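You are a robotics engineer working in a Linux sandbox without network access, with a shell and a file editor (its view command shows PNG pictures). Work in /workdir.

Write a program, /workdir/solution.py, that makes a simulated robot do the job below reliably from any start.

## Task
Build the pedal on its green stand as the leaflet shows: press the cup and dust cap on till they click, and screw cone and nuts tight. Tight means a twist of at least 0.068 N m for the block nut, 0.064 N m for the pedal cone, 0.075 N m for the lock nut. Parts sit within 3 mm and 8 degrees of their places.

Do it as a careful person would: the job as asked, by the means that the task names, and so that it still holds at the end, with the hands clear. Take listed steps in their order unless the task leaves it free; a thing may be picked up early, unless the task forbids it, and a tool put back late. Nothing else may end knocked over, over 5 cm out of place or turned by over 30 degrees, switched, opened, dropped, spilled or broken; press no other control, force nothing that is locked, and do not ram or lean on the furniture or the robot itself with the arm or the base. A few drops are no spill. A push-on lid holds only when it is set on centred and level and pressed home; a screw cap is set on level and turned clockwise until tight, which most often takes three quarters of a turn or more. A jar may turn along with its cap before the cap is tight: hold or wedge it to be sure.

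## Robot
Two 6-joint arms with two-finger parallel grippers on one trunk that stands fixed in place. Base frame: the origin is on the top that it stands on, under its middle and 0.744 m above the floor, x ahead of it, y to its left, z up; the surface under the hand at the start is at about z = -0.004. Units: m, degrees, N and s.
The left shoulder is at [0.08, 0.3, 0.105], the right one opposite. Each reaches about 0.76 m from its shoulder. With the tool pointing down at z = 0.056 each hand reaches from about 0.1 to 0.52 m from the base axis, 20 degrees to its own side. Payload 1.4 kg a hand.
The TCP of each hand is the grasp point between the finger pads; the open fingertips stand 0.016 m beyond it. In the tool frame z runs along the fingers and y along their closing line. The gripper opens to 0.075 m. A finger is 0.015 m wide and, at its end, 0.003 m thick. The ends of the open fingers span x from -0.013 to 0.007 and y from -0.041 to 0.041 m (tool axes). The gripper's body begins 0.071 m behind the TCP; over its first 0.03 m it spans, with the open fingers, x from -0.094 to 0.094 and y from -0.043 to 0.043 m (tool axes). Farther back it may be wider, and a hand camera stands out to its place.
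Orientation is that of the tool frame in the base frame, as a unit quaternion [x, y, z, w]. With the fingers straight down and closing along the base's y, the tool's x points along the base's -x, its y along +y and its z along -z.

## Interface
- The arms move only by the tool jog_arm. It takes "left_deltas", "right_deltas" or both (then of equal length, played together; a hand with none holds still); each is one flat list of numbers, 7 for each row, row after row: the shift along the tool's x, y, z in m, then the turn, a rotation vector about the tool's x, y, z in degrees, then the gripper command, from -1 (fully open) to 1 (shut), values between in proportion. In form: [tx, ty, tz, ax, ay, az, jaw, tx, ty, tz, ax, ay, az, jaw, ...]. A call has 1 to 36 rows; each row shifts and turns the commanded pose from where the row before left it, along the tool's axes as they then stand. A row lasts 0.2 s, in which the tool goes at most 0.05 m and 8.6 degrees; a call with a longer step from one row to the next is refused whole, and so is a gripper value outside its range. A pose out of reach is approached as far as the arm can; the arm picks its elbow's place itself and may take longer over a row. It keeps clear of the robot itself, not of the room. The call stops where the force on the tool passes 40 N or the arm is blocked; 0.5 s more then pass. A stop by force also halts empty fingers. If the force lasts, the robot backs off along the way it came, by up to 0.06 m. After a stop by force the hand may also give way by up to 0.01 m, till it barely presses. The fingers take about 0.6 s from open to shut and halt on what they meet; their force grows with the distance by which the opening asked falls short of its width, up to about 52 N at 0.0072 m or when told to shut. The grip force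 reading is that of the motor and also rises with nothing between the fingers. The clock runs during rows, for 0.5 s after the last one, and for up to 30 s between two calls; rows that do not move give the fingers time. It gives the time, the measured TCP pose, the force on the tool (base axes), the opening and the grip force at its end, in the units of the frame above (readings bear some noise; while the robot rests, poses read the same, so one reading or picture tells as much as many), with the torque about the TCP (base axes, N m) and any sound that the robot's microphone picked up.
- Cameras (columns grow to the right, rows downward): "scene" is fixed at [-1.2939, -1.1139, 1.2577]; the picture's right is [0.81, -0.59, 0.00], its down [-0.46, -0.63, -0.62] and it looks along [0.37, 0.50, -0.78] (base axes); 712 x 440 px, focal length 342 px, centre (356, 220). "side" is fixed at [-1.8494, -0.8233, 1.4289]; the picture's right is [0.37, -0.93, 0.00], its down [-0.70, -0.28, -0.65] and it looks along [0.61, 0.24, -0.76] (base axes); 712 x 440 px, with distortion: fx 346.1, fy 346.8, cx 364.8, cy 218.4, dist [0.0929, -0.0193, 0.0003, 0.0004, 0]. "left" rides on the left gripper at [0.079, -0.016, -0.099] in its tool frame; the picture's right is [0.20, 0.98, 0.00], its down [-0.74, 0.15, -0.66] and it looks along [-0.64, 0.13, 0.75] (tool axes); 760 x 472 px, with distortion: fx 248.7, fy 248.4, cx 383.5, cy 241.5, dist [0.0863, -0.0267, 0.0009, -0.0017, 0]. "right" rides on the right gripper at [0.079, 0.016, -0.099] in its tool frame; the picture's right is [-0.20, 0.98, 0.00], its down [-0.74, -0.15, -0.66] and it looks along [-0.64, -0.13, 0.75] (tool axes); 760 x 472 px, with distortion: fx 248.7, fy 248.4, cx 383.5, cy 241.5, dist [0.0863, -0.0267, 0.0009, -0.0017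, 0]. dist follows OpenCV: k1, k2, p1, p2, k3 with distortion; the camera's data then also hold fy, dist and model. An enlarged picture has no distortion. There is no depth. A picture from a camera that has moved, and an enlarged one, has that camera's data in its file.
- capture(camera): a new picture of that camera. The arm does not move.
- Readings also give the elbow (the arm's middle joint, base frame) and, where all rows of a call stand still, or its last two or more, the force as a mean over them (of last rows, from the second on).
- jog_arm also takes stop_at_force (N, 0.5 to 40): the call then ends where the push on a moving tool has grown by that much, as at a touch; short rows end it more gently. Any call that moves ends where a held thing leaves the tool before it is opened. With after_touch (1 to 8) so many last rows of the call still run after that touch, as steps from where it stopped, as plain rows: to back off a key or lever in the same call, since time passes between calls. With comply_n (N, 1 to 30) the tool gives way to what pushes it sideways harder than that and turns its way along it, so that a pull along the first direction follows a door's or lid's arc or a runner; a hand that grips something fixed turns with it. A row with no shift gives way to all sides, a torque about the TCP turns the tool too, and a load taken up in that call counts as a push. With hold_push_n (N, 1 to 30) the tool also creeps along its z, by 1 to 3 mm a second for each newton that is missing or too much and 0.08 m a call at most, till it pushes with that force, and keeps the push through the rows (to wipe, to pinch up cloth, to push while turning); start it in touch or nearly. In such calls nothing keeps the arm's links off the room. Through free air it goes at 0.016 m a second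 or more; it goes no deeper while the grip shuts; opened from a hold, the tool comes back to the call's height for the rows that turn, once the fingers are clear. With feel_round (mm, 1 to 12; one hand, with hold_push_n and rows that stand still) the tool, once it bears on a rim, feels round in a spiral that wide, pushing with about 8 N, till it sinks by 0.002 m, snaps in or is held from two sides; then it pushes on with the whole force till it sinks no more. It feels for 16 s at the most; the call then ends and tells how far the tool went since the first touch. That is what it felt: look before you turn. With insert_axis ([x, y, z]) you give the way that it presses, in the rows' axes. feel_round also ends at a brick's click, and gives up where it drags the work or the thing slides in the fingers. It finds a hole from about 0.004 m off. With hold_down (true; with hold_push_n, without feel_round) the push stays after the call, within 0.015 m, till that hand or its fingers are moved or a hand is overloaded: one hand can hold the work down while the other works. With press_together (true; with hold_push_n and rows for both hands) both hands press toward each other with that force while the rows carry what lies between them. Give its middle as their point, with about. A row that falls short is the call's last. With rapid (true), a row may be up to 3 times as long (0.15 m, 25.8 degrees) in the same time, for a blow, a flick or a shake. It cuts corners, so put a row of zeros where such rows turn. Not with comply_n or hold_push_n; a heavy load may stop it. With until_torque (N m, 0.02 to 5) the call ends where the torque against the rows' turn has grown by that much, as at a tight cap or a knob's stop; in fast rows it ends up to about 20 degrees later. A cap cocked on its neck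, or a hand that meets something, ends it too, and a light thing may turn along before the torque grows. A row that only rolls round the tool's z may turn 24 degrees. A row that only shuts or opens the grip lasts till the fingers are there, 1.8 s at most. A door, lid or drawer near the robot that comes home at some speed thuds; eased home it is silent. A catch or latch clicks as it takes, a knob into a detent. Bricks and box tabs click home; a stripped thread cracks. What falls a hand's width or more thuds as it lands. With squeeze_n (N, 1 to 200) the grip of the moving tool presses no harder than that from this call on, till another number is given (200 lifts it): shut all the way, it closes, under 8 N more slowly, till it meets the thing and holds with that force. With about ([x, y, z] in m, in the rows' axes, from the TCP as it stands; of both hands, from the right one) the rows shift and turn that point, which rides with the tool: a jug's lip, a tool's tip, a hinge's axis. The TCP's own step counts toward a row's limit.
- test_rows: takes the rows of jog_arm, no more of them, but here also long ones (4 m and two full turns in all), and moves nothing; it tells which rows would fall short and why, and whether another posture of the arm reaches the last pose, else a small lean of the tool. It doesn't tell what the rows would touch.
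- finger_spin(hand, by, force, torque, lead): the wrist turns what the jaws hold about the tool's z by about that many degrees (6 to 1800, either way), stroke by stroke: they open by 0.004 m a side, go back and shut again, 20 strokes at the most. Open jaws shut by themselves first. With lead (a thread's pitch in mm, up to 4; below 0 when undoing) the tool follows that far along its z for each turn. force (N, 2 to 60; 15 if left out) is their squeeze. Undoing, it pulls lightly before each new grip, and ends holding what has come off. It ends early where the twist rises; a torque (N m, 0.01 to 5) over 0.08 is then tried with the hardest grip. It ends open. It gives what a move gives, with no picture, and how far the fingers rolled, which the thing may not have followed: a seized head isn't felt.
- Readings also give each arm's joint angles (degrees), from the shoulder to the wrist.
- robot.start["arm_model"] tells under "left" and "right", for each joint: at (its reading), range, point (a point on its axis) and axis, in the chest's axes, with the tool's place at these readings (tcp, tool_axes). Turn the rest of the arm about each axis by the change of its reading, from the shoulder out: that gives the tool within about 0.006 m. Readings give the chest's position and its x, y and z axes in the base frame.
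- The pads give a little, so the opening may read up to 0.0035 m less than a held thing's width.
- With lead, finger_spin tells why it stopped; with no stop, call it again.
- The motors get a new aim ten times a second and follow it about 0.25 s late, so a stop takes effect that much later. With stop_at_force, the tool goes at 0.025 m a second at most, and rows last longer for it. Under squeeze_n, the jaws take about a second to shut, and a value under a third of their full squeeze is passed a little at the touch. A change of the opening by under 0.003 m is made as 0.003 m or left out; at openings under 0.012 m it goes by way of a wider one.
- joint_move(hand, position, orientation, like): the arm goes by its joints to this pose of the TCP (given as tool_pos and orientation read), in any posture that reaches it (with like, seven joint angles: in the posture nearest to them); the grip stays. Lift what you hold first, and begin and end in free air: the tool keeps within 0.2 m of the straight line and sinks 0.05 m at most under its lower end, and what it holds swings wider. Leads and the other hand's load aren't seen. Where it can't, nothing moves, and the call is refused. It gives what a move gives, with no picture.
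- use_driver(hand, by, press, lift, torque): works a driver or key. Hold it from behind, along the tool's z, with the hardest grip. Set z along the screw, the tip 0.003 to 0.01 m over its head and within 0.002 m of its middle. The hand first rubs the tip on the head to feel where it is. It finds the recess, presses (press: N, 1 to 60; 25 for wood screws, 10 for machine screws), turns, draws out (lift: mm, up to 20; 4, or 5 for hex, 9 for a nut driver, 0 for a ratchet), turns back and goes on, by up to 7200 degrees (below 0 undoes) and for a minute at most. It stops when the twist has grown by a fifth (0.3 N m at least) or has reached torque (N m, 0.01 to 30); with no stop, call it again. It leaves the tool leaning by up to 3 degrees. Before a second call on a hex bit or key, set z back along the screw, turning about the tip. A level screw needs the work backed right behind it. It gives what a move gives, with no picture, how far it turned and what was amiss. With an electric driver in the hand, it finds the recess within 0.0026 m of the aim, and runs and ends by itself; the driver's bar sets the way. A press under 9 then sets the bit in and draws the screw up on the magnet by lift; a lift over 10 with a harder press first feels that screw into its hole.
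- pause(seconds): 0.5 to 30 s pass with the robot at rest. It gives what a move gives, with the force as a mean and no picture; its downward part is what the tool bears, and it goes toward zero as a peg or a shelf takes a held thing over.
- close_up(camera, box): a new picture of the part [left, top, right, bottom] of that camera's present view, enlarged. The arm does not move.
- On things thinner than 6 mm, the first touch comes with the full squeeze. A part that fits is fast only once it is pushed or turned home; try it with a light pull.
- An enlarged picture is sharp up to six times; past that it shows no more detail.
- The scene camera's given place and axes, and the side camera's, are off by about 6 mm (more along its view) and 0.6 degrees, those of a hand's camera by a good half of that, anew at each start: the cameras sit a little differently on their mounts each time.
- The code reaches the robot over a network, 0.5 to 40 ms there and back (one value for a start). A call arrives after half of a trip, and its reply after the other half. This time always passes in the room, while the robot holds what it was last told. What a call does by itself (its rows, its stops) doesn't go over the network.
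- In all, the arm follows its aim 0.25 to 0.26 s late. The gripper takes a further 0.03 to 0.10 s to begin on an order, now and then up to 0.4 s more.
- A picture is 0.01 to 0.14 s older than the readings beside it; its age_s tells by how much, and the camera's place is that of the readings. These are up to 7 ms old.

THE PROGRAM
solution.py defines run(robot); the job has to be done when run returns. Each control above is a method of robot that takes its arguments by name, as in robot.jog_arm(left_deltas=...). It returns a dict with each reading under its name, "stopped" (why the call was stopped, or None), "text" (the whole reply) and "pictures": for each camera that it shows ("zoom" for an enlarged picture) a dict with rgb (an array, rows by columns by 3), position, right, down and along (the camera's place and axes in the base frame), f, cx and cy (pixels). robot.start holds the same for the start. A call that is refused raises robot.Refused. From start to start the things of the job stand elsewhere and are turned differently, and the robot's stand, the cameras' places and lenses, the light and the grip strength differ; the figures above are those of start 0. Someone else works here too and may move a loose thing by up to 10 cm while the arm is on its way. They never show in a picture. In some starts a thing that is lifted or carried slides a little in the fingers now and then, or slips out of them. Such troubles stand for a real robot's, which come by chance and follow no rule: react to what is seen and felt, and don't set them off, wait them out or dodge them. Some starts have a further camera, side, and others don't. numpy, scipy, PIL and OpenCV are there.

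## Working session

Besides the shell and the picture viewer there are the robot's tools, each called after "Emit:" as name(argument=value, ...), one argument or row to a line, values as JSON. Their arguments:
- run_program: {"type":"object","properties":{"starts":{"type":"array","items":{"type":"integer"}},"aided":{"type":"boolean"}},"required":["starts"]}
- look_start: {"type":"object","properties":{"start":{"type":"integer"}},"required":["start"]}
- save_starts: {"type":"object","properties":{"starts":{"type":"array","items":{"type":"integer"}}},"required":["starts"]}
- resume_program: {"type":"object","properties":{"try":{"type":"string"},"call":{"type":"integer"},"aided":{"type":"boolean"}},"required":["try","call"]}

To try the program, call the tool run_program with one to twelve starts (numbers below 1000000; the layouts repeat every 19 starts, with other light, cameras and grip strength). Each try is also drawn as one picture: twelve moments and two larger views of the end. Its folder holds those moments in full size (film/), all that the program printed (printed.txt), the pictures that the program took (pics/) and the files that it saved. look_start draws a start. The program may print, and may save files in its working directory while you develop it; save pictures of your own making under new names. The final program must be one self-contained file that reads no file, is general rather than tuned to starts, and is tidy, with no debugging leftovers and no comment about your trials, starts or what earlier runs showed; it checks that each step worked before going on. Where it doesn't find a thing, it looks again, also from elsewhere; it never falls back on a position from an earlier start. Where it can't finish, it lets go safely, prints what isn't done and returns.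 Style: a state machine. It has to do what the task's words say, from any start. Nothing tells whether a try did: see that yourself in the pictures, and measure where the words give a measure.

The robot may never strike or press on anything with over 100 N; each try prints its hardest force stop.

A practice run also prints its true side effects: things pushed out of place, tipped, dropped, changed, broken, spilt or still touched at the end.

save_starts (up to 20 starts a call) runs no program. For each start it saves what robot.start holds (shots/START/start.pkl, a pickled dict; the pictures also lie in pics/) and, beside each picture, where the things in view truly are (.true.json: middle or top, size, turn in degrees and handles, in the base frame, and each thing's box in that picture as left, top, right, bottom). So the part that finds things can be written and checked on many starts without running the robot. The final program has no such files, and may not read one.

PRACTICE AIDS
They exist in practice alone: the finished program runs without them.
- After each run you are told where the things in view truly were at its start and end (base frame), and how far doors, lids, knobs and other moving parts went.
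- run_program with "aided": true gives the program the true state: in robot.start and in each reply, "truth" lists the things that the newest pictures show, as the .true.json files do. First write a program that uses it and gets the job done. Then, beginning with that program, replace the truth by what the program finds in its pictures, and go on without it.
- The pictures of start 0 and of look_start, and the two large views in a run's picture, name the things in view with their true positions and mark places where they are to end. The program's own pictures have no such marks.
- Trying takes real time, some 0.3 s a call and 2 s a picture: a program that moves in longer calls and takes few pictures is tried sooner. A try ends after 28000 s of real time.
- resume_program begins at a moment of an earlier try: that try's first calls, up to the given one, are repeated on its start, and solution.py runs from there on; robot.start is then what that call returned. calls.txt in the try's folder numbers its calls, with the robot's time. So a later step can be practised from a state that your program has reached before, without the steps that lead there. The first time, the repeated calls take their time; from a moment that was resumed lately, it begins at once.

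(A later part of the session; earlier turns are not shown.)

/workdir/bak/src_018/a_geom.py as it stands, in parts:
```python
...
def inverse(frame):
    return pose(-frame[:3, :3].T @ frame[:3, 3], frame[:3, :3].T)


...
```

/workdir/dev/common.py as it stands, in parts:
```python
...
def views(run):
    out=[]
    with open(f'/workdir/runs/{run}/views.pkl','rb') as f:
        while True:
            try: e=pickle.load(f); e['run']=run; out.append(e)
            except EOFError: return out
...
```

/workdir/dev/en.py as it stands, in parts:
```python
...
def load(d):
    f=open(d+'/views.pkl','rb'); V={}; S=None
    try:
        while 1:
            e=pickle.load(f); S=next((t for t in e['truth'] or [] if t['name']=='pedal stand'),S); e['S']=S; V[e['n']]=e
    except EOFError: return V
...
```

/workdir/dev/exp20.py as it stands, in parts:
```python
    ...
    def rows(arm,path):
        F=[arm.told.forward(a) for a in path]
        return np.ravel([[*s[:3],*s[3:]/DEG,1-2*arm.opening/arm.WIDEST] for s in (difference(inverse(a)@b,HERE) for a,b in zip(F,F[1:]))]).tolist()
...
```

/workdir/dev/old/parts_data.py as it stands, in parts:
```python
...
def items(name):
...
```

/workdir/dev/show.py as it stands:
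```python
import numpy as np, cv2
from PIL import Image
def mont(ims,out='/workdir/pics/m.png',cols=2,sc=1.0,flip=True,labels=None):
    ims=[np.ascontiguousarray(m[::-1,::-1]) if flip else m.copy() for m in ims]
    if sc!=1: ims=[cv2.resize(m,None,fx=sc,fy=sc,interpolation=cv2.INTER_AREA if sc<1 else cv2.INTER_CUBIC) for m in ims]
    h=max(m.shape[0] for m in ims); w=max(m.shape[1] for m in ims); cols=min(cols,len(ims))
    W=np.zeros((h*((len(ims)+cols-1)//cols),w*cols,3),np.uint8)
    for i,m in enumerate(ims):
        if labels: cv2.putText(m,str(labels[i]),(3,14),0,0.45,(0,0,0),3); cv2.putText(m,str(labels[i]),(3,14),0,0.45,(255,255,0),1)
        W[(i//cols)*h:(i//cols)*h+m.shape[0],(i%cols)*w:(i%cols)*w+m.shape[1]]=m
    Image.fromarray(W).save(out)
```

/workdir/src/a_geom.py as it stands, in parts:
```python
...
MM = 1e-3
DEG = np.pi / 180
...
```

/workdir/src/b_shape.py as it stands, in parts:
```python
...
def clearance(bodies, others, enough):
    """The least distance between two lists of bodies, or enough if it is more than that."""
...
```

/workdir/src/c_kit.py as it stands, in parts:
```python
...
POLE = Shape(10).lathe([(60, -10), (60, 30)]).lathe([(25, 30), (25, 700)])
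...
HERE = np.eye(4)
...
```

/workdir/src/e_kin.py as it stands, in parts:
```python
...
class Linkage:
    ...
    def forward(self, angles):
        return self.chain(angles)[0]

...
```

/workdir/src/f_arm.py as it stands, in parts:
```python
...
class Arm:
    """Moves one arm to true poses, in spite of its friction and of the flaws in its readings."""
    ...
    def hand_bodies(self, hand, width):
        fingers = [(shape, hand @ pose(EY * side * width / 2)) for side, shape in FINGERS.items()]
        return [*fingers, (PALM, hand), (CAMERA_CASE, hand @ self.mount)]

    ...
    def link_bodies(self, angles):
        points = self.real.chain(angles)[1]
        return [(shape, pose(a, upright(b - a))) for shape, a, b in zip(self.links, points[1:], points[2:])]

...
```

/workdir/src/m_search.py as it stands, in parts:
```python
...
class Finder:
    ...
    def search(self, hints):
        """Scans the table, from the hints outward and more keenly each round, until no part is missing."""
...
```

```bash
cd /workdir && grep -v "^left_\|^right_\|^chest" runs/020_start0/log.txt | cut -c1-520; python3 - <<'E'
import pickle,re,collections
out,_=pickle.load(open('runs/020_start0/tests.pkl','rb'))
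C=collections.Counter(re.sub(r'-?[\d.]+','N',o['reply']['text'])[:170] for o in out)
for k,v in C.most_common(6): print(v,repr(k))
print(next(o['reply'] for o in out if 'short' in o['reply']['text'] or 'itself' in o['reply']['text']))
E
```

```text
clock: 3.1
right joints allow a turn about the tool's z of: [130.0, -130.0]
['stopped', 'text', 'clock', 'left_tool_pos', 'left_orientation', 'left_wrist_force', 'left_mean force', 'left_ft_torque', 'left_gripper_width', 'left_grip_force', 'left_joint angles', 'left_elbow', 'right_tool_pos', 'right_orientation', 'right_wrist_force', 'right_mean force', 'right_ft_torque', 'right_gripper_width', 'right_grip_force', 'right_joint angles', 'right_elbow', "right joints allow a turn about the tool's z of", 'chest position', 'chest axes', 'truth', 'pictures']
clock: 6.7
right joints allow a turn about the tool's z of: [10.0, -170.0]
[ 34.74870168 -23.93322562 167.03802282 -80.08914259  58.25068701
  79.69623003] {'stopped': None}
clock: 7.4
[ 34.8362817  -23.97111676 167.27400886 -83.2887686   57.91152308
  81.3489412 ]
bearings ok
clock: 11.8
[ 18.75026169 -20.42208694  80.44648994  84.39497204  89.3842354
   1.03635128]
refused (35, -38, 107, 19, 60, 51) it found no way there; nothing moved
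302 'every row is in reach'
9 'right hand would fall short: row N (row N: the arm would meet the other arm; short by N m and N degrees; no clear posture reaches the last pose from here; it does with th'
7 'right hand would fall short: row N, N, N, N, N, N, N, N, N, N, N, N, N, N, N, N, N, N, N (row N: the arm would meet the other arm; short by N m and N degrees; no clear po'
5 "right hand would fall short: row N, N, N, N, N, N, N, N, N, N (row N: the arm would meet the robot's body; short by N m and N degrees; no clear posture reaches the last p"
5 'right hand would fall short: row N, N, N, N, N, N, N, N, N, N, N, N, N, N, N, N, N, N, N, N, N (row N: the arm would meet the other arm; short by N m and N degrees; no cl'
4 "right hand would fall short: row N, N, N, N, N, N, N, N, N (row N: the arm would meet the robot's body; short by N m and N degrees; no clear posture reaches the last pose"
{'stopped': None, 'text': "right hand would fall short: row 26, 27, 28, 29, 30, 31, 32, 33, 34, 35, 36 (row 26: the arm would meet the robot's body; short by 0.008 m and 2.0 degrees; no clear posture reaches the last pose from here)", 'right hand would fall short': "row 26, 27, 28, 29, 30, 31, 32, 33, 34, 35, 36 (row 26: the arm would meet the robot's body; short by 0.008 m and 2.0 degrees; no clear posture reaches the last pose from here)", 'truth': [{'name': 'chrome barrel', 'centre': [0.477, 0.16, 0.048], 'size': [0.018, 0.018, 0.08], 'yaw': -131.0, 'tilt': 0, 'foot_top_z': [0.008, 0.088]}, {'name': 'tread block', 'centre': [0.503, 0.237, 0.048], 'size': [0.024, 0.024, 0.08], 'yaw': -54.0, 'tilt': 0, 'foot_top_z': [0.008, 0.088]}, {'name': 'tread block', 'centre': [0.622, 0.206, 0.036], 'size': [0.024, 0.024, 0.08], 'yaw': -144.0, 'tilt': 0, 'foot_top_z': [-0.004, 0.076]}, {'name':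 'end plate', 'centre': [0.429, 0.249, 0.018], 'size': [0.07, 0.028, 0.002], 'yaw': -131.0, 'tilt': 0, 'foot_top_z': [0.017, 0.019]}, {'name': 'ball cage', 'centre': [0.29, -0.055, 0.018], 'size': [0.018, 0.017, 0.004], 'yaw': -131.0, 'tilt': 0, 'foot_top_z': [0.016, 0.02]}, {'name': 'block nut', 'centre': [0.507, 0.3, 0.017], 'size': [0.01, 0.012, 0.007], 'yaw': -131.0, 'tilt': 0, 'foot_top_z': [0.014, 0.021]}, {'name': 'block nut', 'centre': [0.469, 0.333, 0.017], 'size': [0.01, 0.012, 0.007], 'yaw': -131.0, 'tilt': 0, 'foot_top_z': [0.014, 0.021]}, {'name': 'pedal cup', 'centre': [0.409, 0.052, 0.015], 'size': [0.026, 0.026, 0.014], 'yaw': -1.0, 'tilt': 0, 'foot_top_z': [0.008, 0.022]}, {'name': 'pedal cone', 'centre': [0.25, -0.1, 0.018], 'size': [0.017, 0.016, 0.009], 'yaw': -131.0, 'tilt': 0, 'foot_top_z': [0.013, 0.022]}, {'name': 'dust cap', 'centre': [0.212, -0.184, 0.009], 'size': [0.026, 0.026, 0.026], 'yaw': -3.0, 'tilt': 90, 'foot_top_z': [-0.006, 0.024]}, {'name': 'pedal stand', 'centre': [0.364, 0.106, 0.09], 'size': [0.11, 0.08, 0.165], 'yaw': -131.0, 'tilt': 0, 'foot_top_z': [0.008, 0.173]}, {'name': 'rubber-block footpedal board', 'centre': [0.364, 0.106, 0.009], 'size': [0.56, 0.22, 0.026], 'yaw': -131.0, 'tilt': 0, 'foot_top_z': [-0.004, 0.022]}, {'name': 'leaflet', 'centre': [0.525, -0.121, 0.129], 'size': [0.42, 0.193, 0.265], 'yaw': -129.0, 'tilt': 0, 'foot_top_z': [-0.004, 0.261]}]}
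```

```bash
cd /workdir/dev && cat > t20.py <<'E'
from common import *
import re
out,start=pickle.load(open('../runs/020_start0/tests.pkl','rb'))
class Rb: pass
r=Rb(); r.start=start; L,R=Arm(r,'left'),Arm(r,'right')
NAMES=['f','f','palm','cam','up','fore','wr']
def B(arm,a,w): return arm.hand_bodies(arm.told.forward(a),w)+arm.link_bodies(a)
def gaps(o,a):
    l,rr=B(L,o['twin'],o['w'][1]),B(R,a,o['w'][0]); G={}
    for i,x in enumerate(rr):
        for nm,y in list(zip(NAMES,l))+[('POLE',(POLE,HERE))]+[('OWNup',rr[4])]*(i in(0,1,2,3,6))+[('OWNfore',rr[5])]*(i in(2,3)):
            g=clearance([x],[y],.12); k=NAMES[i]+'-'+nm
            if g<.12: G[k]=min(G.get(k,1e3),round(g/MM))
    return sorted(G.items(),key=lambda kv:kv[1])
if __name__=='__main__':
  ok={}; rows=[]
  for o in out:
    t=o['reply']['text']; m=re.search(r'\(row (\d+): ([^;]*);',t); k=int(m[1]) if m else 37
    if m: a=o['path'][k]; rows.append((m[2][-12:],' '.join('%s %d'%kv for kv in gaps(o,a)[:3]),(a/DEG).round(0),(R.told.forward(a)[:3,3]/MM).round(0)))
    for a in o['path'][max(k-2,0):k]:
        for n,g in gaps(o,a): ok[n]=min(ok.get(n,999),g)
  for w in sorted(set(r[0] for r in rows)):
    S=[r for r in rows if r[0]==w]; print(w,len(S))
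    if 'other' in w: print(' | '.join(sorted(' '.join(r[1].split()[:4]) for r in S)))
    else:
        for r in S[::max(1,len(S)//12)]: print('  ',*r[1:])
  print('least when ok',sorted(ok.items(),key=lambda kv:kv[1]))
E
python3 t20.py
```

```text
he other arm 94
cam-palm -30 palm-OWNfore -13 | cam-wr -11 palm-OWNfore -5 | f-palm -10 palm-OWNfore -6 | f-palm -11 f-f -6 | f-palm -12 f-f -6 | f-palm -13 cam-f -12 | f-palm -13 palm-palm -7 | f-palm -13 palm-wr -6 | f-palm -14 palm-palm -14 | f-palm -14 palm-palm -14 | f-palm -14 palm-palm -14 | f-palm -14 palm-palm -14 | f-palm -14 palm-wr -14 | f-palm -15 palm-OWNfore -11 | f-palm -15 palm-palm -14 | f-palm -19 f-f -11 | f-palm -19 palm-OWNfore -19 | f-palm -20 palm-OWNfore -13 | f-palm -20 palm-wr -16 | f-palm -24 palm-OWNfore -16 | f-palm -24 palm-palm -23 | f-palm -25 palm-OWNfore -17 | f-palm -26 f-f -9 | f-palm -27 palm-OWNfore -14 | f-palm -28 palm-OWNfore -17 | f-palm -28 palm-OWNfore -7 | f-palm -29 palm-OWNfore -16 | f-palm -5 palm-wr -3 | f-palm -7 f-f -3 | f-palm -8 palm-wr -3 | palm-OWNfore -10 palm-wr 1 | palm-OWNfore -11 wr-f 5 | palm-OWNfore -12 f-palm -10 | palm-OWNfore -12 palm-wr -7 | palm-OWNfore -12 palm-wr 5 | palm-OWNfore -13 palm-f -12 | palm-OWNfore -14 palm-palm -12 | palm-OWNfore -15 cam-f -11 | palm-OWNfore -15 f-palm -14 | palm-OWNfore -16 palm-f -13 | palm-OWNfore -16 palm-f -14 | palm-OWNfore -17 palm-f -14 | palm-OWNfore -18 f-cam -12 | palm-OWNfore -18 palm-wr -1 | palm-OWNfore -2 f-palm 4 | palm-OWNfore -2 palm-wr 0 | palm-OWNfore -20 f-palm -14 | palm-OWNfore -20 f-palm -17 | palm-OWNfore -21 palm-f -14 | palm-OWNfore -3 palm-wr 2 | palm-OWNfore -4 palm-palm -3 | palm-OWNfore -5 palm-wr -2 | palm-OWNfore -8 f-wr 3 | palm-OWNfore -9 f-palm -1 | palm-f -13 palm-OWNfore -3 | palm-f -14 palm-OWNfore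 -12 | palm-f -14 palm-OWNfore -13 | palm-f -18 palm-palm -14 | palm-f -21 palm-OWNfore -15 | palm-f -22 palm-OWNfore -21 | palm-f -23 f-palm -14 | palm-f -24 palm-OWNfore -16 | palm-f -24 palm-palm -20 | palm-f -26 f-palm -14 | palm-f -26 palm-OWNfore -15 | palm-palm -10 palm-wr -3 | palm-palm -13 palm-OWNfore -12 | palm-palm -14 f-palm -13 | palm-palm -14 palm-OWNfore -6 | palm-palm -14 wr-wr -5 | palm-palm -14 wr-wr -9 | palm-palm -17 f-palm -14 | palm-palm -26 f-palm -14 | palm-palm -7 palm-wr -6 | palm-wr -1 palm-OWNfore 1 | palm-wr -11 palm-OWNfore -11 | palm-wr -11 palm-palm -8 | palm-wr -2 palm-OWNfore 0 | palm-wr -20 palm-OWNfore -14 | palm-wr -20 palm-palm -14 | palm-wr -4 palm-OWNfore -1 | palm-wr -4 palm-OWNfore -3 | palm-wr -6 palm-OWNfore -4 | palm-wr -6 palm-OWNfore 0 | palm-wr -8 f-palm -3 | palm-wr -9 palm-OWNfore 1 | wr-f -16 palm-OWNfore -14 | wr-f -19 palm-OWNfore -17 | wr-wr -12 palm-OWNfore -1 | wr-wr -14 palm-palm -6 | wr-wr -15 f-palm -14 | wr-wr -15 palm-palm -11 | wr-wr -17 palm-palm -5 | wr-wr -20 palm-palm -10
he shoulder) 1
   palm-OWNfore -11 cam-OWNfore 88 [-153.  -46.   42.   49.   91.   21.] [ 108. -291.  670.]
robot's body 33
   cam-OWNup -30 palm-OWNfore -8 f-OWNup 10 [  4. -28. 131.  84. 119.  -4.] [ 143. -377.  129.]
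   f-OWNup -5 palm-OWNfore 1 palm-OWNup 24 [ -9.  -1. 140.  77.  77.  72.] [ 150. -237.   48.]
   f-OWNup -4 palm-OWNfore -1 palm-OWNup 19 [ 18.   0. 139.  72. 105. -39.] [ 156. -341.   45.]
   palm-OWNfore -5 cam-OWNup 3 f-OWNup 34 [ 26.   5. 135.  69.  68. -47.] [ 137. -228.   22.]
   palm-OWNfore -13 palm-OWNup 2 f-OWNup 4 [  7.  -2. 154.  51.  65.  35.] [ 111. -199.   -1.]
   cam-OWNup -19 palm-OWNfore -10 f-OWNup 74 [ 19. -18. 137.  55.  81.  -7.] [ 205. -227.   47.]
   f-OWNup -6 palm-OWNfore 0 palm-OWNup 20 [-19. -36. 142.  72.  78.  65.] [ 184. -266.   78.]
   palm-OWNfore -18 cam-OWNup -16 f-OWNup 16 [  4.  -4. 148.  58.  45.   0.] [ 131. -177.   43.]
   palm-OWNfore -11 cam-OWNup -6 f-OWNup 17 [ -3. -37. 147.  50.  87. -34.] [ 217. -324.   46.]
   cam-OWNup -13 palm-OWNfore -12 f-OWNup 40 [ 14. -34. 145.  47.  95. -25.] [ 239. -290.   60.]
   cam-OWNup -21 palm-OWNfore -7 f-OWNup 57 [ 31. -38. 136.  59.  91.  -4.] [ 201. -221.   98.]
   cam-OWNup -22 palm-OWNfore -4 f-OWNup 52 [ -0. -39. 134.  66.  85.  -4.] [ 201. -291.  108.]
   cam-OWNup -21 palm-OWNfore -13 f-OWNup 72 [ 22.   4. 143.  44.  81. -20.] [ 183. -238.  -32.]
   cam-OWNup -22 palm-OWNfore -4 f-OWNup 44 [ 22.  -9. 135.  66.  98.   7.] [ 179. -271.   46.]
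   palm-OWNfore -15 palm-OWNup 4 f-OWNup 6 [ -8. -50. 155.  69.  38.  40.] [ 134. -161.  113.]
   palm-POLE -28 wr-POLE -21 palm-OWNfore -13 [109.  -9.  90.  13. 110.  10.] [-37. 135. 405.]
   palm-POLE -33 wr-POLE -33 f-POLE -22 [ 99.  -8.  98.  47.  91. -65.] [ 43.  78. 239.]
least when ok [('palm-POLE', -33), ('wr-POLE', -33), ('cam-palm', -28), ('f-palm', -26), ('cam-OWNup', -25), ('palm-f', -25), ('cam-POLE', -24), ('f-POLE', -24), ('palm-OWNfore', -23), ('fore-POLE', -23), ('palm-palm', -22), ('wr-palm', -18), ('palm-wr', -17), ('wr-f', -15), ('palm-cam', -14), ('wr-wr', -13), ('f-cam', -12), ('cam-cam', -12), ('f-f', -11), ('cam-f', -11), ('f-wr', -10), ('cam-wr', -9), ('wr-OWNup', -7), ('f-OWNup', -7), ('palm-OWNup', -6), ('fore-wr', -4), ('wr-cam', -2), ('cam-OWNfore', 6), ('f-fore', 8), ('cam-up', 8), ('cam-fore', 11), ('palm-up', 12), ('palm-fore', 13), ('fore-palm', 14), ('f-up', 14), ('wr-fore', 17), ('wr-up', 19), ('fore-f', 29), ('up-POLE', 37), ('fore-fore', 52), ('fore-cam', 62), ('up-wr', 84), ('fore-up', 89), ('up-palm', 90), ('up-f', 96)]
```

```bash
cd /workdir/dev && python3 - <<'E'
from t20 import *
for run,pairs in (('019_start2',[(165,167),(165,169),(165,171),(172,175),(172,177),(180,182),(187,190)]),('019_start10',[(127,132)]),('019_start11',[(116,120)])):
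    V={e['n']:e for e in views(run)}
    for a,b in pairs:
        a,b=V[a],V[b]; l,r=(a,b) if a['side']=='left' else (b,a)
        if l['side']==r['side']: print('same'); continue
        o=dict(twin=l['angles'],w=(r['width'],l['width']))
        rel=inverse(L.told.forward(l['angles']))@R.told.forward(r['angles']); real=inverse(b['arms'][0][0])@b['arms'][1][0]
        print(run[9:],b['n'],[g for g in gaps(o,r['angles']) if 'OWNfore' not in g[0]][:3],(rel[:3,3]/MM).round(),(real[:3,3]/MM).round(), (L.told.forward(l['angles'])[:3,3]/MM).round())
E
sed -n 1,100p ../src/e_kin.py
```

```text
2 167 [('wr-OWNup', 52), ('f-f', 56), ('cam-POLE', 64)] [76. 53. 42.] [78. 25. 37.] [216.  57. 438.]
2 169 [('f-f', 46), ('cam-POLE', 60), ('wr-OWNup', 63)] [66. 51. 25.] [70. 27. 18.] [216.  57. 438.]
2 171 [('f-f', 44), ('cam-POLE', 58), ('wr-OWNup', 65)] [65. 48. 25.] [70. 26. 18.] [216.  57. 438.]
2 175 [('f-f', 45), ('cam-POLE', 49), ('wr-OWNup', 62)] [68. 38. 30.] [71. 11. 23.] [214.  56. 439.]
2 177 [('f-f', 44), ('cam-POLE', 49), ('wr-OWNup', 64)] [67. 39. 28.] [72. 16. 20.] [214.  56. 439.]
2 182 [('wr-OWNup', -6), ('palm-OWNup', 64), ('cam-POLE', 72)] [192.  87.  42.] [194.  56.  41.] [217.  57. 438.]
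2 190 [('wr-OWNup', -1), ('cam-POLE', 55), ('palm-OWNup', 66)] [218. 168.  34.] [219. 135.  41.] [216.  58. 441.]
10 132 [('f-f', 29), ('f-palm', 71), ('palm-f', 109)] [-64.  13.  23.] [-48.   0.  20.] [ 296. -116.  359.]
same
from d_view import *


# ---------------------------------------------------------------- kinematics

def sweep(change):
    """About how far any part of an arm goes at most when its joints turn by change."""
    return float(np.abs(change) @ (0.45, 0.45, 0.35, 0.22, 0.17, 0.14))


class Linkage:
    """One arm's joints as the robot's model gives them. Angles in radians."""
    JOINTS = [0, 1, 3, 4, 5, 6]
    BALANCE = np.array([1, 1, 1, 0.25, 0.25, 0.25])

    def __init__(self, start, side):
        model = start["arm_model"][side]
        chest = pose(start["chest position"], Rotation.from_matrix(np.transpose(start["chest axes"])).as_matrix())
        self.rest = np.array(model["at"])[self.JOINTS] * DEG
        self.limits = np.array(model["range"])[self.JOINTS] * DEG
        self.points = apply(chest, np.array(model["point"])[self.JOINTS])
        self.axes = unit(np.array(model["axis"])[self.JOINTS]) @ chest[:3, :3].T
        self.tool = chest @ pose(model["tcp"], Rotation.from_matrix(np.transpose(model["tool_axes"])).as_matrix())

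    def chain(self, angles):
        """The tool's pose, a point on each joint's axis, and how each link has turned from its rest."""
        turns, points, shift = [np.eye(3)], np.empty((6, 3)), np.zeros(3)
        for i in range(6):
            points[i] = turns[i] @ self.points[i] + shift
            turns.append(turns[i] @ rotation(self.axes[i] * (angles[i] - self.rest[i])))
            shift = points[i] - turns[-1] @ self.points[i]
        return pose(shift, turns[-1]) @ self.tool, points, np.array(turns)

    def forward(self, angles):
        return self.chain(angles)[0]

    def jacobian(self, angles):
        tool, points, turns = self.chain(angles)
        axes = np.einsum("ijk,ik->ij", turns[:6], self.axes)
        return tool, np.vstack([np.cross(axes, tool[:3, 3] - points).T, axes.T])

    def solve(self, goal, seed):
        """Joint angles near seed for a tool pose, whatever the joints' limits; None if the arm is too short."""
        angles = np.array(seed, float)
        for _ in range(25):
            tool, jacobian = self.jacobian(angles)
            error, jacobian = difference(goal, tool) * self.BALANCE, jacobian * self.BALANCE[:, None]
            if norm(error) < 1e-5:
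                return angles
            step = np.linalg.solve(jacobian.T @ jacobian + 1e-5 * np.eye(6), jacobian.T @ error)
            angles += step * min(1.0, 0.5 / np.abs(step).max())
        return None

    def margin(self, angles):
        if angles is None:
            return -np.pi
        return float(min((angles - self.limits[:, 0]).min(), (self.limits[:, 1] - angles).min()))

    def read(self, reply, side):
        """The motors' angles, from the joint readings and the finer reading of the tool's pose together."""
        angles = np.array(reply[side + "_joint angles"])[self.JOINTS] * DEG
        told = pose(reply[side + "_tool_pos"], Rotation.from_quat(reply[side + "_orientation"]).as_matrix())
        tool, jacobian = self.jacobian(angles)
        weight = np.repeat([1 / (0.1 * MM), 1 / (0.06 * DEG)], 3)
        jacobian = jacobian * weight[:, None]
        return angles + np.linalg.solve(jacobian.T @ jacobian + np.eye(6) / (0.06 * DEG) ** 2,
                                        jacobian.T @ (weight * difference(told, tool)))

    def bent(self, flaws, frame=HERE):
        """A copy that stands at frame and is nudged by one row of flaws at each joint and at the tool."""
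        result = copy.deepcopy(self)
        for i, pivot in enumerate([*self.points, self.tool[:3, 3]]):
            frame = frame @ nudged(pose(pivot), flaws[i]) @ pose(-pivot)
            if i < 6:
                result.points[i], result.axes[i] = apply(frame, pivot), frame[:3, :3] @ self.axes[i]
        result.tool = frame @ self.tool
        return result

    def likely_flaws(self):
        """The covariance of the flaws of a light arm."""
        blocks = [spread(20 * MM, np.array([1.5, 1.5, 4]) * DEG)]
        for link, axis in zip(np.diff(self.points, axis=0), self.axes[1:]):
            blocks.append(spread(0.5 * MM, 0.6 * DEG) + block_diag(np.outer(link, link) * 0.02 ** 2,
                                                                   np.outer(axis, axis) * (2.2 * DEG) ** 2))
        return block_diag(*blocks, spread(3 * MM, 0.5 * DEG))

    def calibrated(self, sightings):
        """The bent copy that best explains the sightings: (motor angles, true tool pose, its covariance)."""
        prior, flaws = np.linalg.inv(self.likely_flaws()), np.zeros((7, 6))
        for _ in range(5):
            linkage, normal, pull = self.bent(flaws), prior.copy(), -prior @ flaws.ravel()
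            for angles, seen, covariance in sightings:
                tool, points, turns = linkage.chain(angles)
                rows = np.hstack([lever(tool[:3, 3] - pivot) @ np.kron(np.eye(2), turn)
                                  for pivot, turn in zip([*points, tool[:3, 3]], turns)])
                weighted = np.linalg.solve(covariance, rows).T
                normal += weighted @ rows
                pull += weighted @ difference(seen, tool)
            flaws = flaws + np.linalg.solve(normal, pull).reshape(7, 6)
        return self.bent(flaws)
```

```bash
cd /workdir
python3 dev/tr.py 019_start11 415 432 "washer" -a | grep -v "^\[\|visit\|sight" | cut -c1-130; python3 dev/tr.py 019_start7 110 157 "tread" | grep -v "visit\|sight\|DECIDE\|released" | cut -c1-130 | awk '/ at /{c++; if(c>3 && c%3!=0) next} {print}'; cd dev; python3 ov.py 019_start11 417 421 019_start7 115 116 150 151 -s0.5 -c3 -g
```

```text
 part 415 left 0.71/214 [10.6 -5.9 -7.9] T(121 -47 foot 0 tilt 0 yaw -32)
 part 416 left 0.70/213 [0.8 -3.6 -0.1] T(121 -47 foot 0 tilt 0 yaw -32)
 part 417 left 0.70/213 [0.3 -0.9 -0.3] T(121 -47 foot 0 tilt 0 yaw -32)
 part 418 left 0.70/213 [0.3 -0.2 -0.2] T(121 -47 foot 0 tilt 0 yaw -32)
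 part 421 left 0.70/213 [0.2 0.3 -0.] T(122 -47 foot 0 tilt 0 yaw -32)
 part 422 left 0.71/213 [0.3 -0. 0.1] T(121 -47 foot 0 tilt 0 yaw -32)
 grasp left [20.27 -1.29 15.58 -0.88 1.06 -0.44] width 0.0 0.016 0.0
 part 423 left 0.70/215 [1.8 0.8 -2.5] T(121 -47 foot 0 tilt 0 yaw -32)
 part 424 left 0.61/213 [0.1 -3. 1.1] T(121 -47 foot 0 tilt 0 yaw -32)
 part 426 left 0.57/213 [-0.7 -0.5 0.4] T(121 -47 foot 0 tilt 0 yaw -32)
 part 427 left 0.57/213 [-0.1 -0.8 0.3] T(121 -47 foot 0 tilt 0 yaw -32)
 part 428 left 0.57/213 [-0.3 -0.2 0.2] T(121 -47 foot 0 tilt 0 yaw -32)
 part 429 left 0.58/213 [-0.4 0.4 0.1] T(121 -47 foot 0 tilt 0 yaw -32)
 grasp left [0.78 0.63 0.32 -0.15 -0.61 -0.34] width 0.0121 0.016 14.7
 !! 1302 jog_arm {'stopped': 'stopped in row 6 (left hand): the held thing left the tool; the commanded pose is now the measured o
 stand moved 0.4 [2.2 1.1 0. 0. 0. -0.2]
 peg 432 washer [0.3] [2.7 -2.9 -1.8] T(125 -30 foot 0 tilt 0 yaw -47)
 patch 433 [123. -36. 8.] ['washer0 1.1 (m0.7 e1.0 f0.3 d-0.4)', 'lock nut0 0.9 (m0.3 e1.0 f0.2 d-0.3)']
 110r:.58 111l:.56 112r:.64 at [-26.0 -1.0 68.6] lean [0.0 -0.4] yaw 0.0  T(-26 -1 foot 69 tilt 0 yaw 177)
[289 413s 631w 61c p113] == CHECK tread block
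 113l:.58 114r:.62 at [-25.8 -1.1 56.6] lean [0.1 0.0] yaw 68.8  T(-26 -1 foot 56 tilt 0 yaw 177)
[291 413s 633w 62c p115] == PICK tread block
 115r:.19 116r:.17
[295 424s 647w 65c p117] SETBACK PICK Setback('the tread block is not where it was')
[295 424s 647w 65c p117] == RECOVER tread block
[300 430s 651w 65c p117] == PICK tread block
 117l:.51 118l:.44 119l:.49 120l:.48
 grasp left [-0.78 -0.77 0.32 0.63 -0.59 0.31] width 0.0221 0.023 29.1
 121l:.51
 hold True 0.0221 [33.8 -0.4 79.05] [-0.46 0.01 -0.89]
[321 464s 689w 70c p122] == PUT_ON tread block
 122l:.57
 hold True 0.0223 [33.97 -0.43 78.64] [-0.45 0.01 -0.89]
 123l:.44 124r:.42 at [-24.9 1.8 171.2] lean [-0.2 -0.3] yaw 0.4  T(-25 -1 foot 170 tilt 1 yaw 178)
 129l:.42 130r:.59 at [-25.8 1.9 152.6] lean [0.5 -0.7] yaw -1.4  T(-25 1 foot 151 tilt 1 yaw 176)
 135l:.43 136r:.58 at [-25.6 1.6 150.5] lean [0.5 -0.5] yaw -1.3  T(-25 1 foot 149 tilt 1 yaw 176)
 entering
 entered True
 141l:.47 142r:.55 at [-26.4 0.5 136.2] lean [-0.1 -1.3] yaw 0.4  T(-27 -0 foot 135 tilt 1 yaw 178)
 147l:.51 148r:.58 at [-25.5 0.4 135.9] lean [0.1 -0.9] yaw -0.2  T(-26 -1 foot 134 tilt 1 yaw 177)
[385 519s 827w 78c p151] == CHECK tread block
 153l:.54 154r:.59 at [-25.5 -0.3 53.6] lean [0.1 -0.0] yaw -0.3  T(-25 1 foot 136 tilt 0 yaw 177)
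[389 519s 831w 79c p155] == NEXT_STEP tread block
[389 519s 831w 79c p155] == FIND tread block
 !! 407 jog_arm {'heard': 'thud'}
 patch 168 [-116. -119. 8.] ['cup108 0.7 (m0.4 e0.5 f0.4 d-0.2)', 'cone103 0.7 (m0.3 e0.4 f0.6 d-0.6)']
 patch 170 [406. -48. 8.] []
 patch 172 [-53. -117. 8.] ['cone103 0.9 (m0.3 e1.0 f0.2 d-0.5)']
 patch 181 [-283. -22. 8.] ['lock nut90 0.7 (m0.5 e1.0 f0.1 d-0.5)', 'block nut90 0.7 (m0.5 e1.0 f0.1 d-0.5)']
 patch 182 [-283. -61. 8.] ['lock nut90 0.7 (m0.5 e1.0 f0.1 d-0.6)', 'block nut90 0.7 (m0.5 e1.0 f0.1 d-0.6)']
 patch 184 [-61. -122. 8.] ['cup42 0.6 (m0.4 e1.0 f0.0 d-0.5)']
 patch 188 [-288. -34. 8.] ['dust cap90 0.6 (m0.6 e0.5 f0.6 d-0.8)']
 patch 195 [-102. -116. 8.] ['cone103 0.6 (m0.4 e0.2 f0.6 d-0.6)', 'lock nut90 0.3 (m0.4 e0.0 f0.0 d-0.2)']
 patch 196 [-164. -116. 8.] ['cone103 0.9 (m0.3 e1.0 f0.3 d-0.4)', 'block nut90 0.6 (m0.3 e1.0 f0.4 d-0.5)']
 patch 198 [-122. -113. 8.] ['cone103 0.8 (m0.3 e0.5 f0.9 d-0.7)', 'dust cap90 0.7 (m0.5 e0.8 f0.3 d-0.6)']
 patch 199 [-170. -112. 8.] ['cone103 1.0 (m0.4 e1.0 f0.6 d-0.7)', 'tread block90 0.9 (m0.3 e1.0 f0.0 d-0.6)']
 patch 203 [-281. -22. 8.] ['cup108 0.6 (m0.3 e1.0 f0.6 d-0.7)']
 patch 205 [89. -114. 8.] ['cone103 0.8 (m0.3 e0.9 f0.3 d-0.5)', 'cup108 0.8 (m0.3 e1.0 f0.2 d-0.1)']
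 patch 206 [67. -114. 8.] ['cup108 0.8 (m0.4 e1.0 f0.1 d-0.1)', 'cone103 0.8 (m0.3 e1.0 f0.2 d-0.5)']
 patch 207 [-50. -115. 8.] ['cup108 0.8 (m0.4 e1.0 f0.0 d-0.1)', 'cone103 0.8 (m0.3 e1.0 f0.1 d-0.5)']
 patch 208 [-93. -116. 8.] ['cone103 0.9 (m0.4 e1.0 f0.2 d-0.5)', 'cup108 0.8 (m0.3 e1.0 f0.1 d-0.1)']
 patch 211 [-120. 57. 8.] []
 patch 213 [-26. 113. 8.] ['cup108 0.8 (m0.3 e1.0 f0.1 d-0.1)', 'lock nut90 0.8 (m0.5 e1.0 f0.4 d-0.5)']
 patch 214 [-2. 113. 8.] ['lock nut90 0.8 (m0.5 e1.0 f0.4 d-0.5)', 'block nut90 0.7 (m0.4 e1.0 f0.5 d-0.5)']
 patch 215 [10. 114. 8.] ['lock nut90 1.0 (m0.5 e1.0 f0.1 d-0.4)', 'block nut90 0.9 (m0.4 e1.0 f0.1 d-0.4)']
 patch 216 [66. 115. 8.] ['lock nut90 1.0 (m0.5 e1.0 f0.1 d-0.3)', 'block nut90 0.9 (m0.4 e1.0 f0.2 d-0.3)']
 patch 218 [-102. -117. 8.] ['cone103 1.0 (m0.3 e1.0 f0.5 d-0.6)']
 patch 219 [-120. -117. 8.] ['cone103 0.9 (m0.4 e1.0 f0.2 d-0.6)']
 patch 221 [155. -118. 8.] ['cone103 0.9 (m0.3 e1.0 f0.2 d-0.5)', 'cup108 0.8 (m0.3 e1.0 f0.1 d-0.1)']
 patch 223 [104. -118. 8.] ['cup108 0.5 (m0.4 e0.3 f0.3 d-0.1)', 'cone103 0.5 (m0.4 e0.2 f0.5 d-0.5)']
 patch 224 [59. -118. 8.] ['cone103 0.8 (m0.3 e1.0 f0.1 d-0.5)', 'cup108 0.8 (m0.3 e1.0 f0.0 d-0.1)']
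 patch 225 [49. -117. 8.] ['cone103 0.8 (m0.3 e1.0 f0.2 d-0.5)', 'cup108 0.8 (m0.4 e1.0 f0.1 d-0.1)']
 patch 226 [30. -117. 8.] ['cone103 0.8 (m0.4 e1.0 f0.1 d-0.4)', 'cup108 0.8 (m0.4 e1.0 f0.0 d-0.1)']
 patch 227 [-2. -117. 8.] ['cup108 0.8 (m0.4 e0.7 f0.3 d-0.0)', 'cone103 0.7 (m0.3 e0.5 f0.5 d-0.5)']
 patch 230 [290. -72. 8.] ['cup108 0.8 (m0.4 e0.7 f0.4 d-0.1)', 'cone103 0.8 (m0.4 e0.5 f0.6 d-0.5)']
 patch 232 [284. -49. 8.] ['cone103 1.0 (m0.3 e1.0 f0.7 d-0.6)', 'tread block0 1.0 (m0.4 e1.0 f0.1 d-0.5)']
 patch 236 [-287. -73. 8.] ['cone103 1.0 (m0.4 e1.0 f0.6 d-0.8)', 'lock nut90 0.7 (m0.4 e0.5 f0.1 d-0.3)']
 patch 238 [-288. -6. 8.] ['dust cap90 0.5 (m0.5 e0.4 f0.5 d-0.7)']
 patch 240 [-281. 54. 8.] ['cone103 0.8 (m0.4 e1.0 f0.0 d-0.3)', 'lock nut90 0.8 (m0.5 e0.7 f0.0 d0.0)']
 patch 241 [-282. 63. 8.] ['cone103 0.8 (m0.3 e1.0 f0.0 d-0.4)', 'block nut90 0.8 (m0.4 e0.7 f0.0 d0.0)']
 patch 242 [-178. 52. 8.] []
 patch 243 [-121. 51. 8.] ['lock nut0 1.0 (m0.3 e1.0 f0.4 d-0.0)', 'block nut90 0.8 (m0.3 e0.7 f0.6 d-0.2)']
 patch 246 [-283. 78. 8.] ['cone103 1.0 (m0.4 e0.9 f0.3 d-0.1)', 'lock nut90 0.8 (m0.5 e1.0 f0.4 d-0.5)']
 patch 247 [-283. 60. 8.] ['lock nut90 0.8 (m0.5 e1.0 f0.5 d-0.6)', 'block nut90 0.7 (m0.5 e0.9 f0.4 d-0.6)']
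 patch 248 [-283. 40. 8.] ['cone103 0.8 (m0.4 e1.0 f0.1 d-0.1)', 'lock nut90 0.7 (m0.5 e1.0 f0.1 d-0.6)']
 patch 249 [-283. -6. 8.] ['lock nut90 0.4 (m0.5 e0.4 f0.4 d-0.5)', 'block nut90 0.4 (m0.5 e0.4 f0.4 d-0.5)']
 patch 250 [-283. -35. 8.] ['lock nut90 0.7 (m0.5 e1.0 f0.2 d-0.6)', 'block nut90 0.7 (m0.5 e1.0 f0.3 d-0.6)']
 patch 251 [-283. -64. 8.] ['cone103 0.9 (m0.4 e1.0 f0.2 d-0.1)', 'lock nut90 0.8 (m0.5 e1.0 f0.4 d-0.6)']
 patch 252 [-282. -84. 8.] ['cone103 0.9 (m0.4 e1.0 f0.0 d-0.0)', 'lock nut90 0.7 (m0.5 e1.0 f0.1 d-0.5)']
 patch 253 [-282. -93. 8.] ['cone103 0.9 (m0.4 e1.0 f0.1 d-0.1)', 'lock nut90 0.7 (m0.5 e1.0 f0.2 d-0.6)']
 patch 255 [-105. -117. 8.] ['cone103 0.8 (m0.3 e0.6 f0.9 d-0.7)', 'dust cap90 0.7 (m0.5 e0.9 f0.3 d-0.5)']
 patch 258 [-287. -97. 8.] ['cone103 0.9 (m0.5 e0.6 f0.6 d-0.7)', 'lock nut90 0.5 (m0.4 e0.3 f0.1 d-0.1)']
 patch 260 [-247. -121. 8.] ['cup42 0.6 (m0.4 e1.0 f0.0 d-0.5)']
 patch 261 [-227. -121. 8.] ['cup42 0.6 (m0.4 e1.0 f0.1 d-0.5)']
 patch 262 [-216. -121. 8.] ['cup42 0.6 (m0.4 e1.0 f0.1 d-0.5)']
 patch 265 [-288. -81. 8.] ['cone103 0.6 (m0.4 e0.3 f0.8 d-0.9)', 'cup108 0.6 (m0.3 e0.4 f0.5 d-0.1)']
 patch 272 [-112. -110. 8.] ['lock nut90 0.6 (m0.5 e1.0 f0.1 d-0.5)', 'block nut90 0.6 (m0.4 e1.0 f0.1 d-0.5)']
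 patch 275 [-119. 48. 8.] []
 patch 276 [-19. 111. 8.] ['cone103 0.9 (m0.3 e1.0 f0.4 d-0.6)', 'cup108 0.6 (m0.4 e1.0 f0.2 d-0.5)']
 patch 279 [-281. -66. 8.] ['lock nut90 0.8 (m0.3 e1.0 f0.2 d-0.4)', 'block nut90 0.8 (m0.3 e1.0 f0.2 d-0.4)']
 patch 284 [-100. -115. 8.] ['cone103 0.8 (m0.4 e0.6 f0.6 d-0.5)', 'lock nut90 0.4 (m0.4 e0.2 f0.0 d-0.1)']
 patch 285 [-111. 41. 8.] ['lock nut0 1.0 (m0.4 e1.0 f0.3 d-0.2)', 'block nut90 1.0 (m0.3 e1.0 f0.5 d-0.4)']
 patch 288 [18. -284. 8.] []
 patch 290 [-80. -117. 8.] ['dust cap90 0.6 (m0.6 e0.4 f0.6 d-0.5)']
 patch 292 [-119. 40. 8.] ['lock nut0 1.0 (m0.3 e1.0 f0.4 d-0.2)', 'block nut90 0.9 (m0.3 e1.0 f0.4 d-0.4)']
 patch 294 [285. 13. 8.] ['cone103 0.9 (m0.4 e1.0 f0.1 d-0.3)', 'lock nut90 0.6 (m0.5 e0.3 f0.0 d0.0)']
 patch 295 [285. 46. 8.] ['block nut90 0.6 (m0.4 e0.5 f0.0 d-0.0)']
 patch 296 [284. 80. 8.] ['block nut90 0.8 (m0.4 e0.8 f0.0 d-0.1)']
 patch 297 [284. 91. 8.] ['block nut90 0.8 (m0.4 e0.8 f0.0 d-0.1)', 'lock nut90 0.6 (m0.4 e0.7 f0.0 d-0.1)']
 patch 299 [-163. -119. 8.] ['cup108 0.7 (m0.4 e0.3 f0.7 d-0.4)']
 patch 302 [225. -116. 8.] ['cone103 0.9 (m0.4 e1.0 f0.2 d-0.3)', 'lock nut90 0.8 (m0.4 e0.7 f0.0 d-0.0)']
 patch 304 [-284. -72. 8.] ['dust cap90 1.0 (m0.6 e1.0 f0.0 d-0.1)', 'lock nut90 1.0 (m0.5 e1.0 f0.3 d-0.2)']
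 patch 305 [-283. -25. 8.] ['dust cap90 1.0 (m0.6 e1.0 f0.0 d-0.3)', 'cup108 0.8 (m0.3 e1.0 f0.1 d-0.0)']
 patch 308 [-282. 66. 8.] ['lock nut90 1.2 (m0.5 e0.9 f0.8 d-0.3)', 'block nut90 1.1 (m0.5 e0.9 f0.8 d-0.3)']
 patch 309 [-283. 84. 8.] ['lock nut90 1.1 (m0.5 e0.9 f0.8 d-0.3)', 'block nut90 1.1 (m0.4 e0.9 f0.9 d-0.3)']
 patch 310 [-281. 99. 8.] ['lock nut90 1.0 (m0.5 e1.0 f0.0 d-0.3)', 'block nut90 0.9 (m0.5 e1.0 f0.0 d-0.3)']
 patch 311 [-245. 111. 8.] ['lock nut90 1.0 (m0.5 e1.0 f0.2 d-0.4)', 'block nut90 1.0 (m0.5 e1.0 f0.3 d-0.4)']
 patch 312 [-210. 112. 8.] ['lock nut90 0.7 (m0.5 e1.0 f0.2 d-0.5)', 'block nut90 0.7 (m0.5 e1.0 f0.2 d-0.5)']
 patch 313 [-99. 112. 8.] ['cone103 0.9 (m0.4 e1.0 f0.2 d-0.0)', 'lock nut90 0.7 (m0.5 e0.9 f0.4 d-0.5)']
 patch 314 [-59. 113. 8.] ['lock nut90 0.7 (m0.5 e1.0 f0.1 d-0.5)', 'block nut90 0.6 (m0.4 e1.0 f0.2 d-0.5)']
 patch 315 [-45. 114. 8.] ['lock nut90 0.7 (m0.5 e1.0 f0.1 d-0.4)', 'block nut90 0.6 (m0.4 e1.0 f0.1 d-0.4)']
 patch 317 [-283. 39. 8.] ['lock nut90 0.9 (m0.5 e0.8 f0.0 d-0.0)', 'cone103 0.9 (m0.4 e1.0 f0.1 d-0.4)']
 patch 318 [-285. 59. 8.] ['cone103 0.9 (m0.4 e0.9 f0.5 d-0.4)', 'lock nut90 0.6 (m0.5 e0.4 f0.1 d0.0)']
 patch 319 [-285. 79. 8.] ['cone103 0.9 (m0.4 e1.0 f0.3 d-0.4)', 'lock nut90 0.7 (m0.5 e0.6 f0.0 d-0.0)']
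 patch 320 [-241. 50. 8.] []
 patch 321 [-253. 109. 8.] ['cup108 0.8 (m0.4 e1.0 f0.1 d-0.2)', 'cone103 0.8 (m0.3 e1.0 f0.2 d-0.6)']
 patch 322 [-223. 110. 8.] ['cone103 0.7 (m0.3 e0.5 f0.8 d-0.6)', 'cup108 0.5 (m0.4 e0.7 f0.6 d-0.6)']
 patch 323 [-179. 50. 8.] []
 patch 324 [-123. 50. 8.] ['lock nut0 1.0 (m0.3 e0.9 f0.5 d-0.2)', 'block nut90 0.8 (m0.3 e0.6 f0.7 d-0.3)']
 patch 325 [-44. 111. 8.] ['cup108 0.8 (m0.4 e1.0 f0.0 d-0.2)', 'cone103 0.8 (m0.3 e1.0 f0.1 d-0.2)']
 patch 327 [-289. 50. 8.] ['cup108 0.7 (m0.4 e0.3 f0.5 d-0.2)']
 patch 328 [-242. 49. 8.] ['block nut90 0.9 (m0.3 e1.0 f0.4 d-0.1)']
 patch 331 [-290. 19. 8.] ['cup108 0.6 (m0.4 e0.2 f0.5 d-0.3)', 'cup42 0.2 (m0.3 e0.2 f0.6 d-0.7)']
 patch 332 [-243. 48. 8.] ['block nut90 0.8 (m0.3 e1.0 f0.3 d-0.2)']
 patch 333 [-182. 48. 8.] ['block nut90 0.9 (m0.3 e1.0 f0.2 d-0.0)']
 patch 335 [-290. -12. 8.] ['dust cap90 0.4 (m0.4 e0.3 f0.8 d-0.7)']
 patch 339 [-227. -168. 8.] []
 patch 340 [-80. -121. 8.] []
 patch 341 [-58. -121. 8.] []
 patch 342 [-39. -121. 8.] ['cup108 0.8 (m0.3 e1.0 f0.0 d0.1)']
 patch 343 [-28. -121. 8.] []
 patch 346 [297. -51. 8.] ['cup42 0.4 (m0.5 e0.3 f0.4 d-0.5)']
 patch 347 [284. 268. 8.] []
 patch 350 [268. 119. 8.] ['cup108 0.8 (m0.4 e0.7 f0.4 d-0.1)', 'cone103 0.7 (m0.4 e0.5 f0.6 d-0.7)']
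 patch 352 [292. -95. 8.] ['dust cap90 0.8 (m0.3 e0.9 f0.2 d-0.1)', 'cup42 0.6 (m0.4 e0.8 f0.4 d-0.6)']
 patch 354 [290. -77. 8.] ['cone103 0.8 (m0.4 e0.3 f0.9 d-0.7)', 'cup108 0.7 (m0.4 e0.4 f0.6 d-0.3)']
 patch 356 [288. -21. 8.] ['cup108 0.9 (m0.4 e1.0 f0.1 d-0.2)']
```

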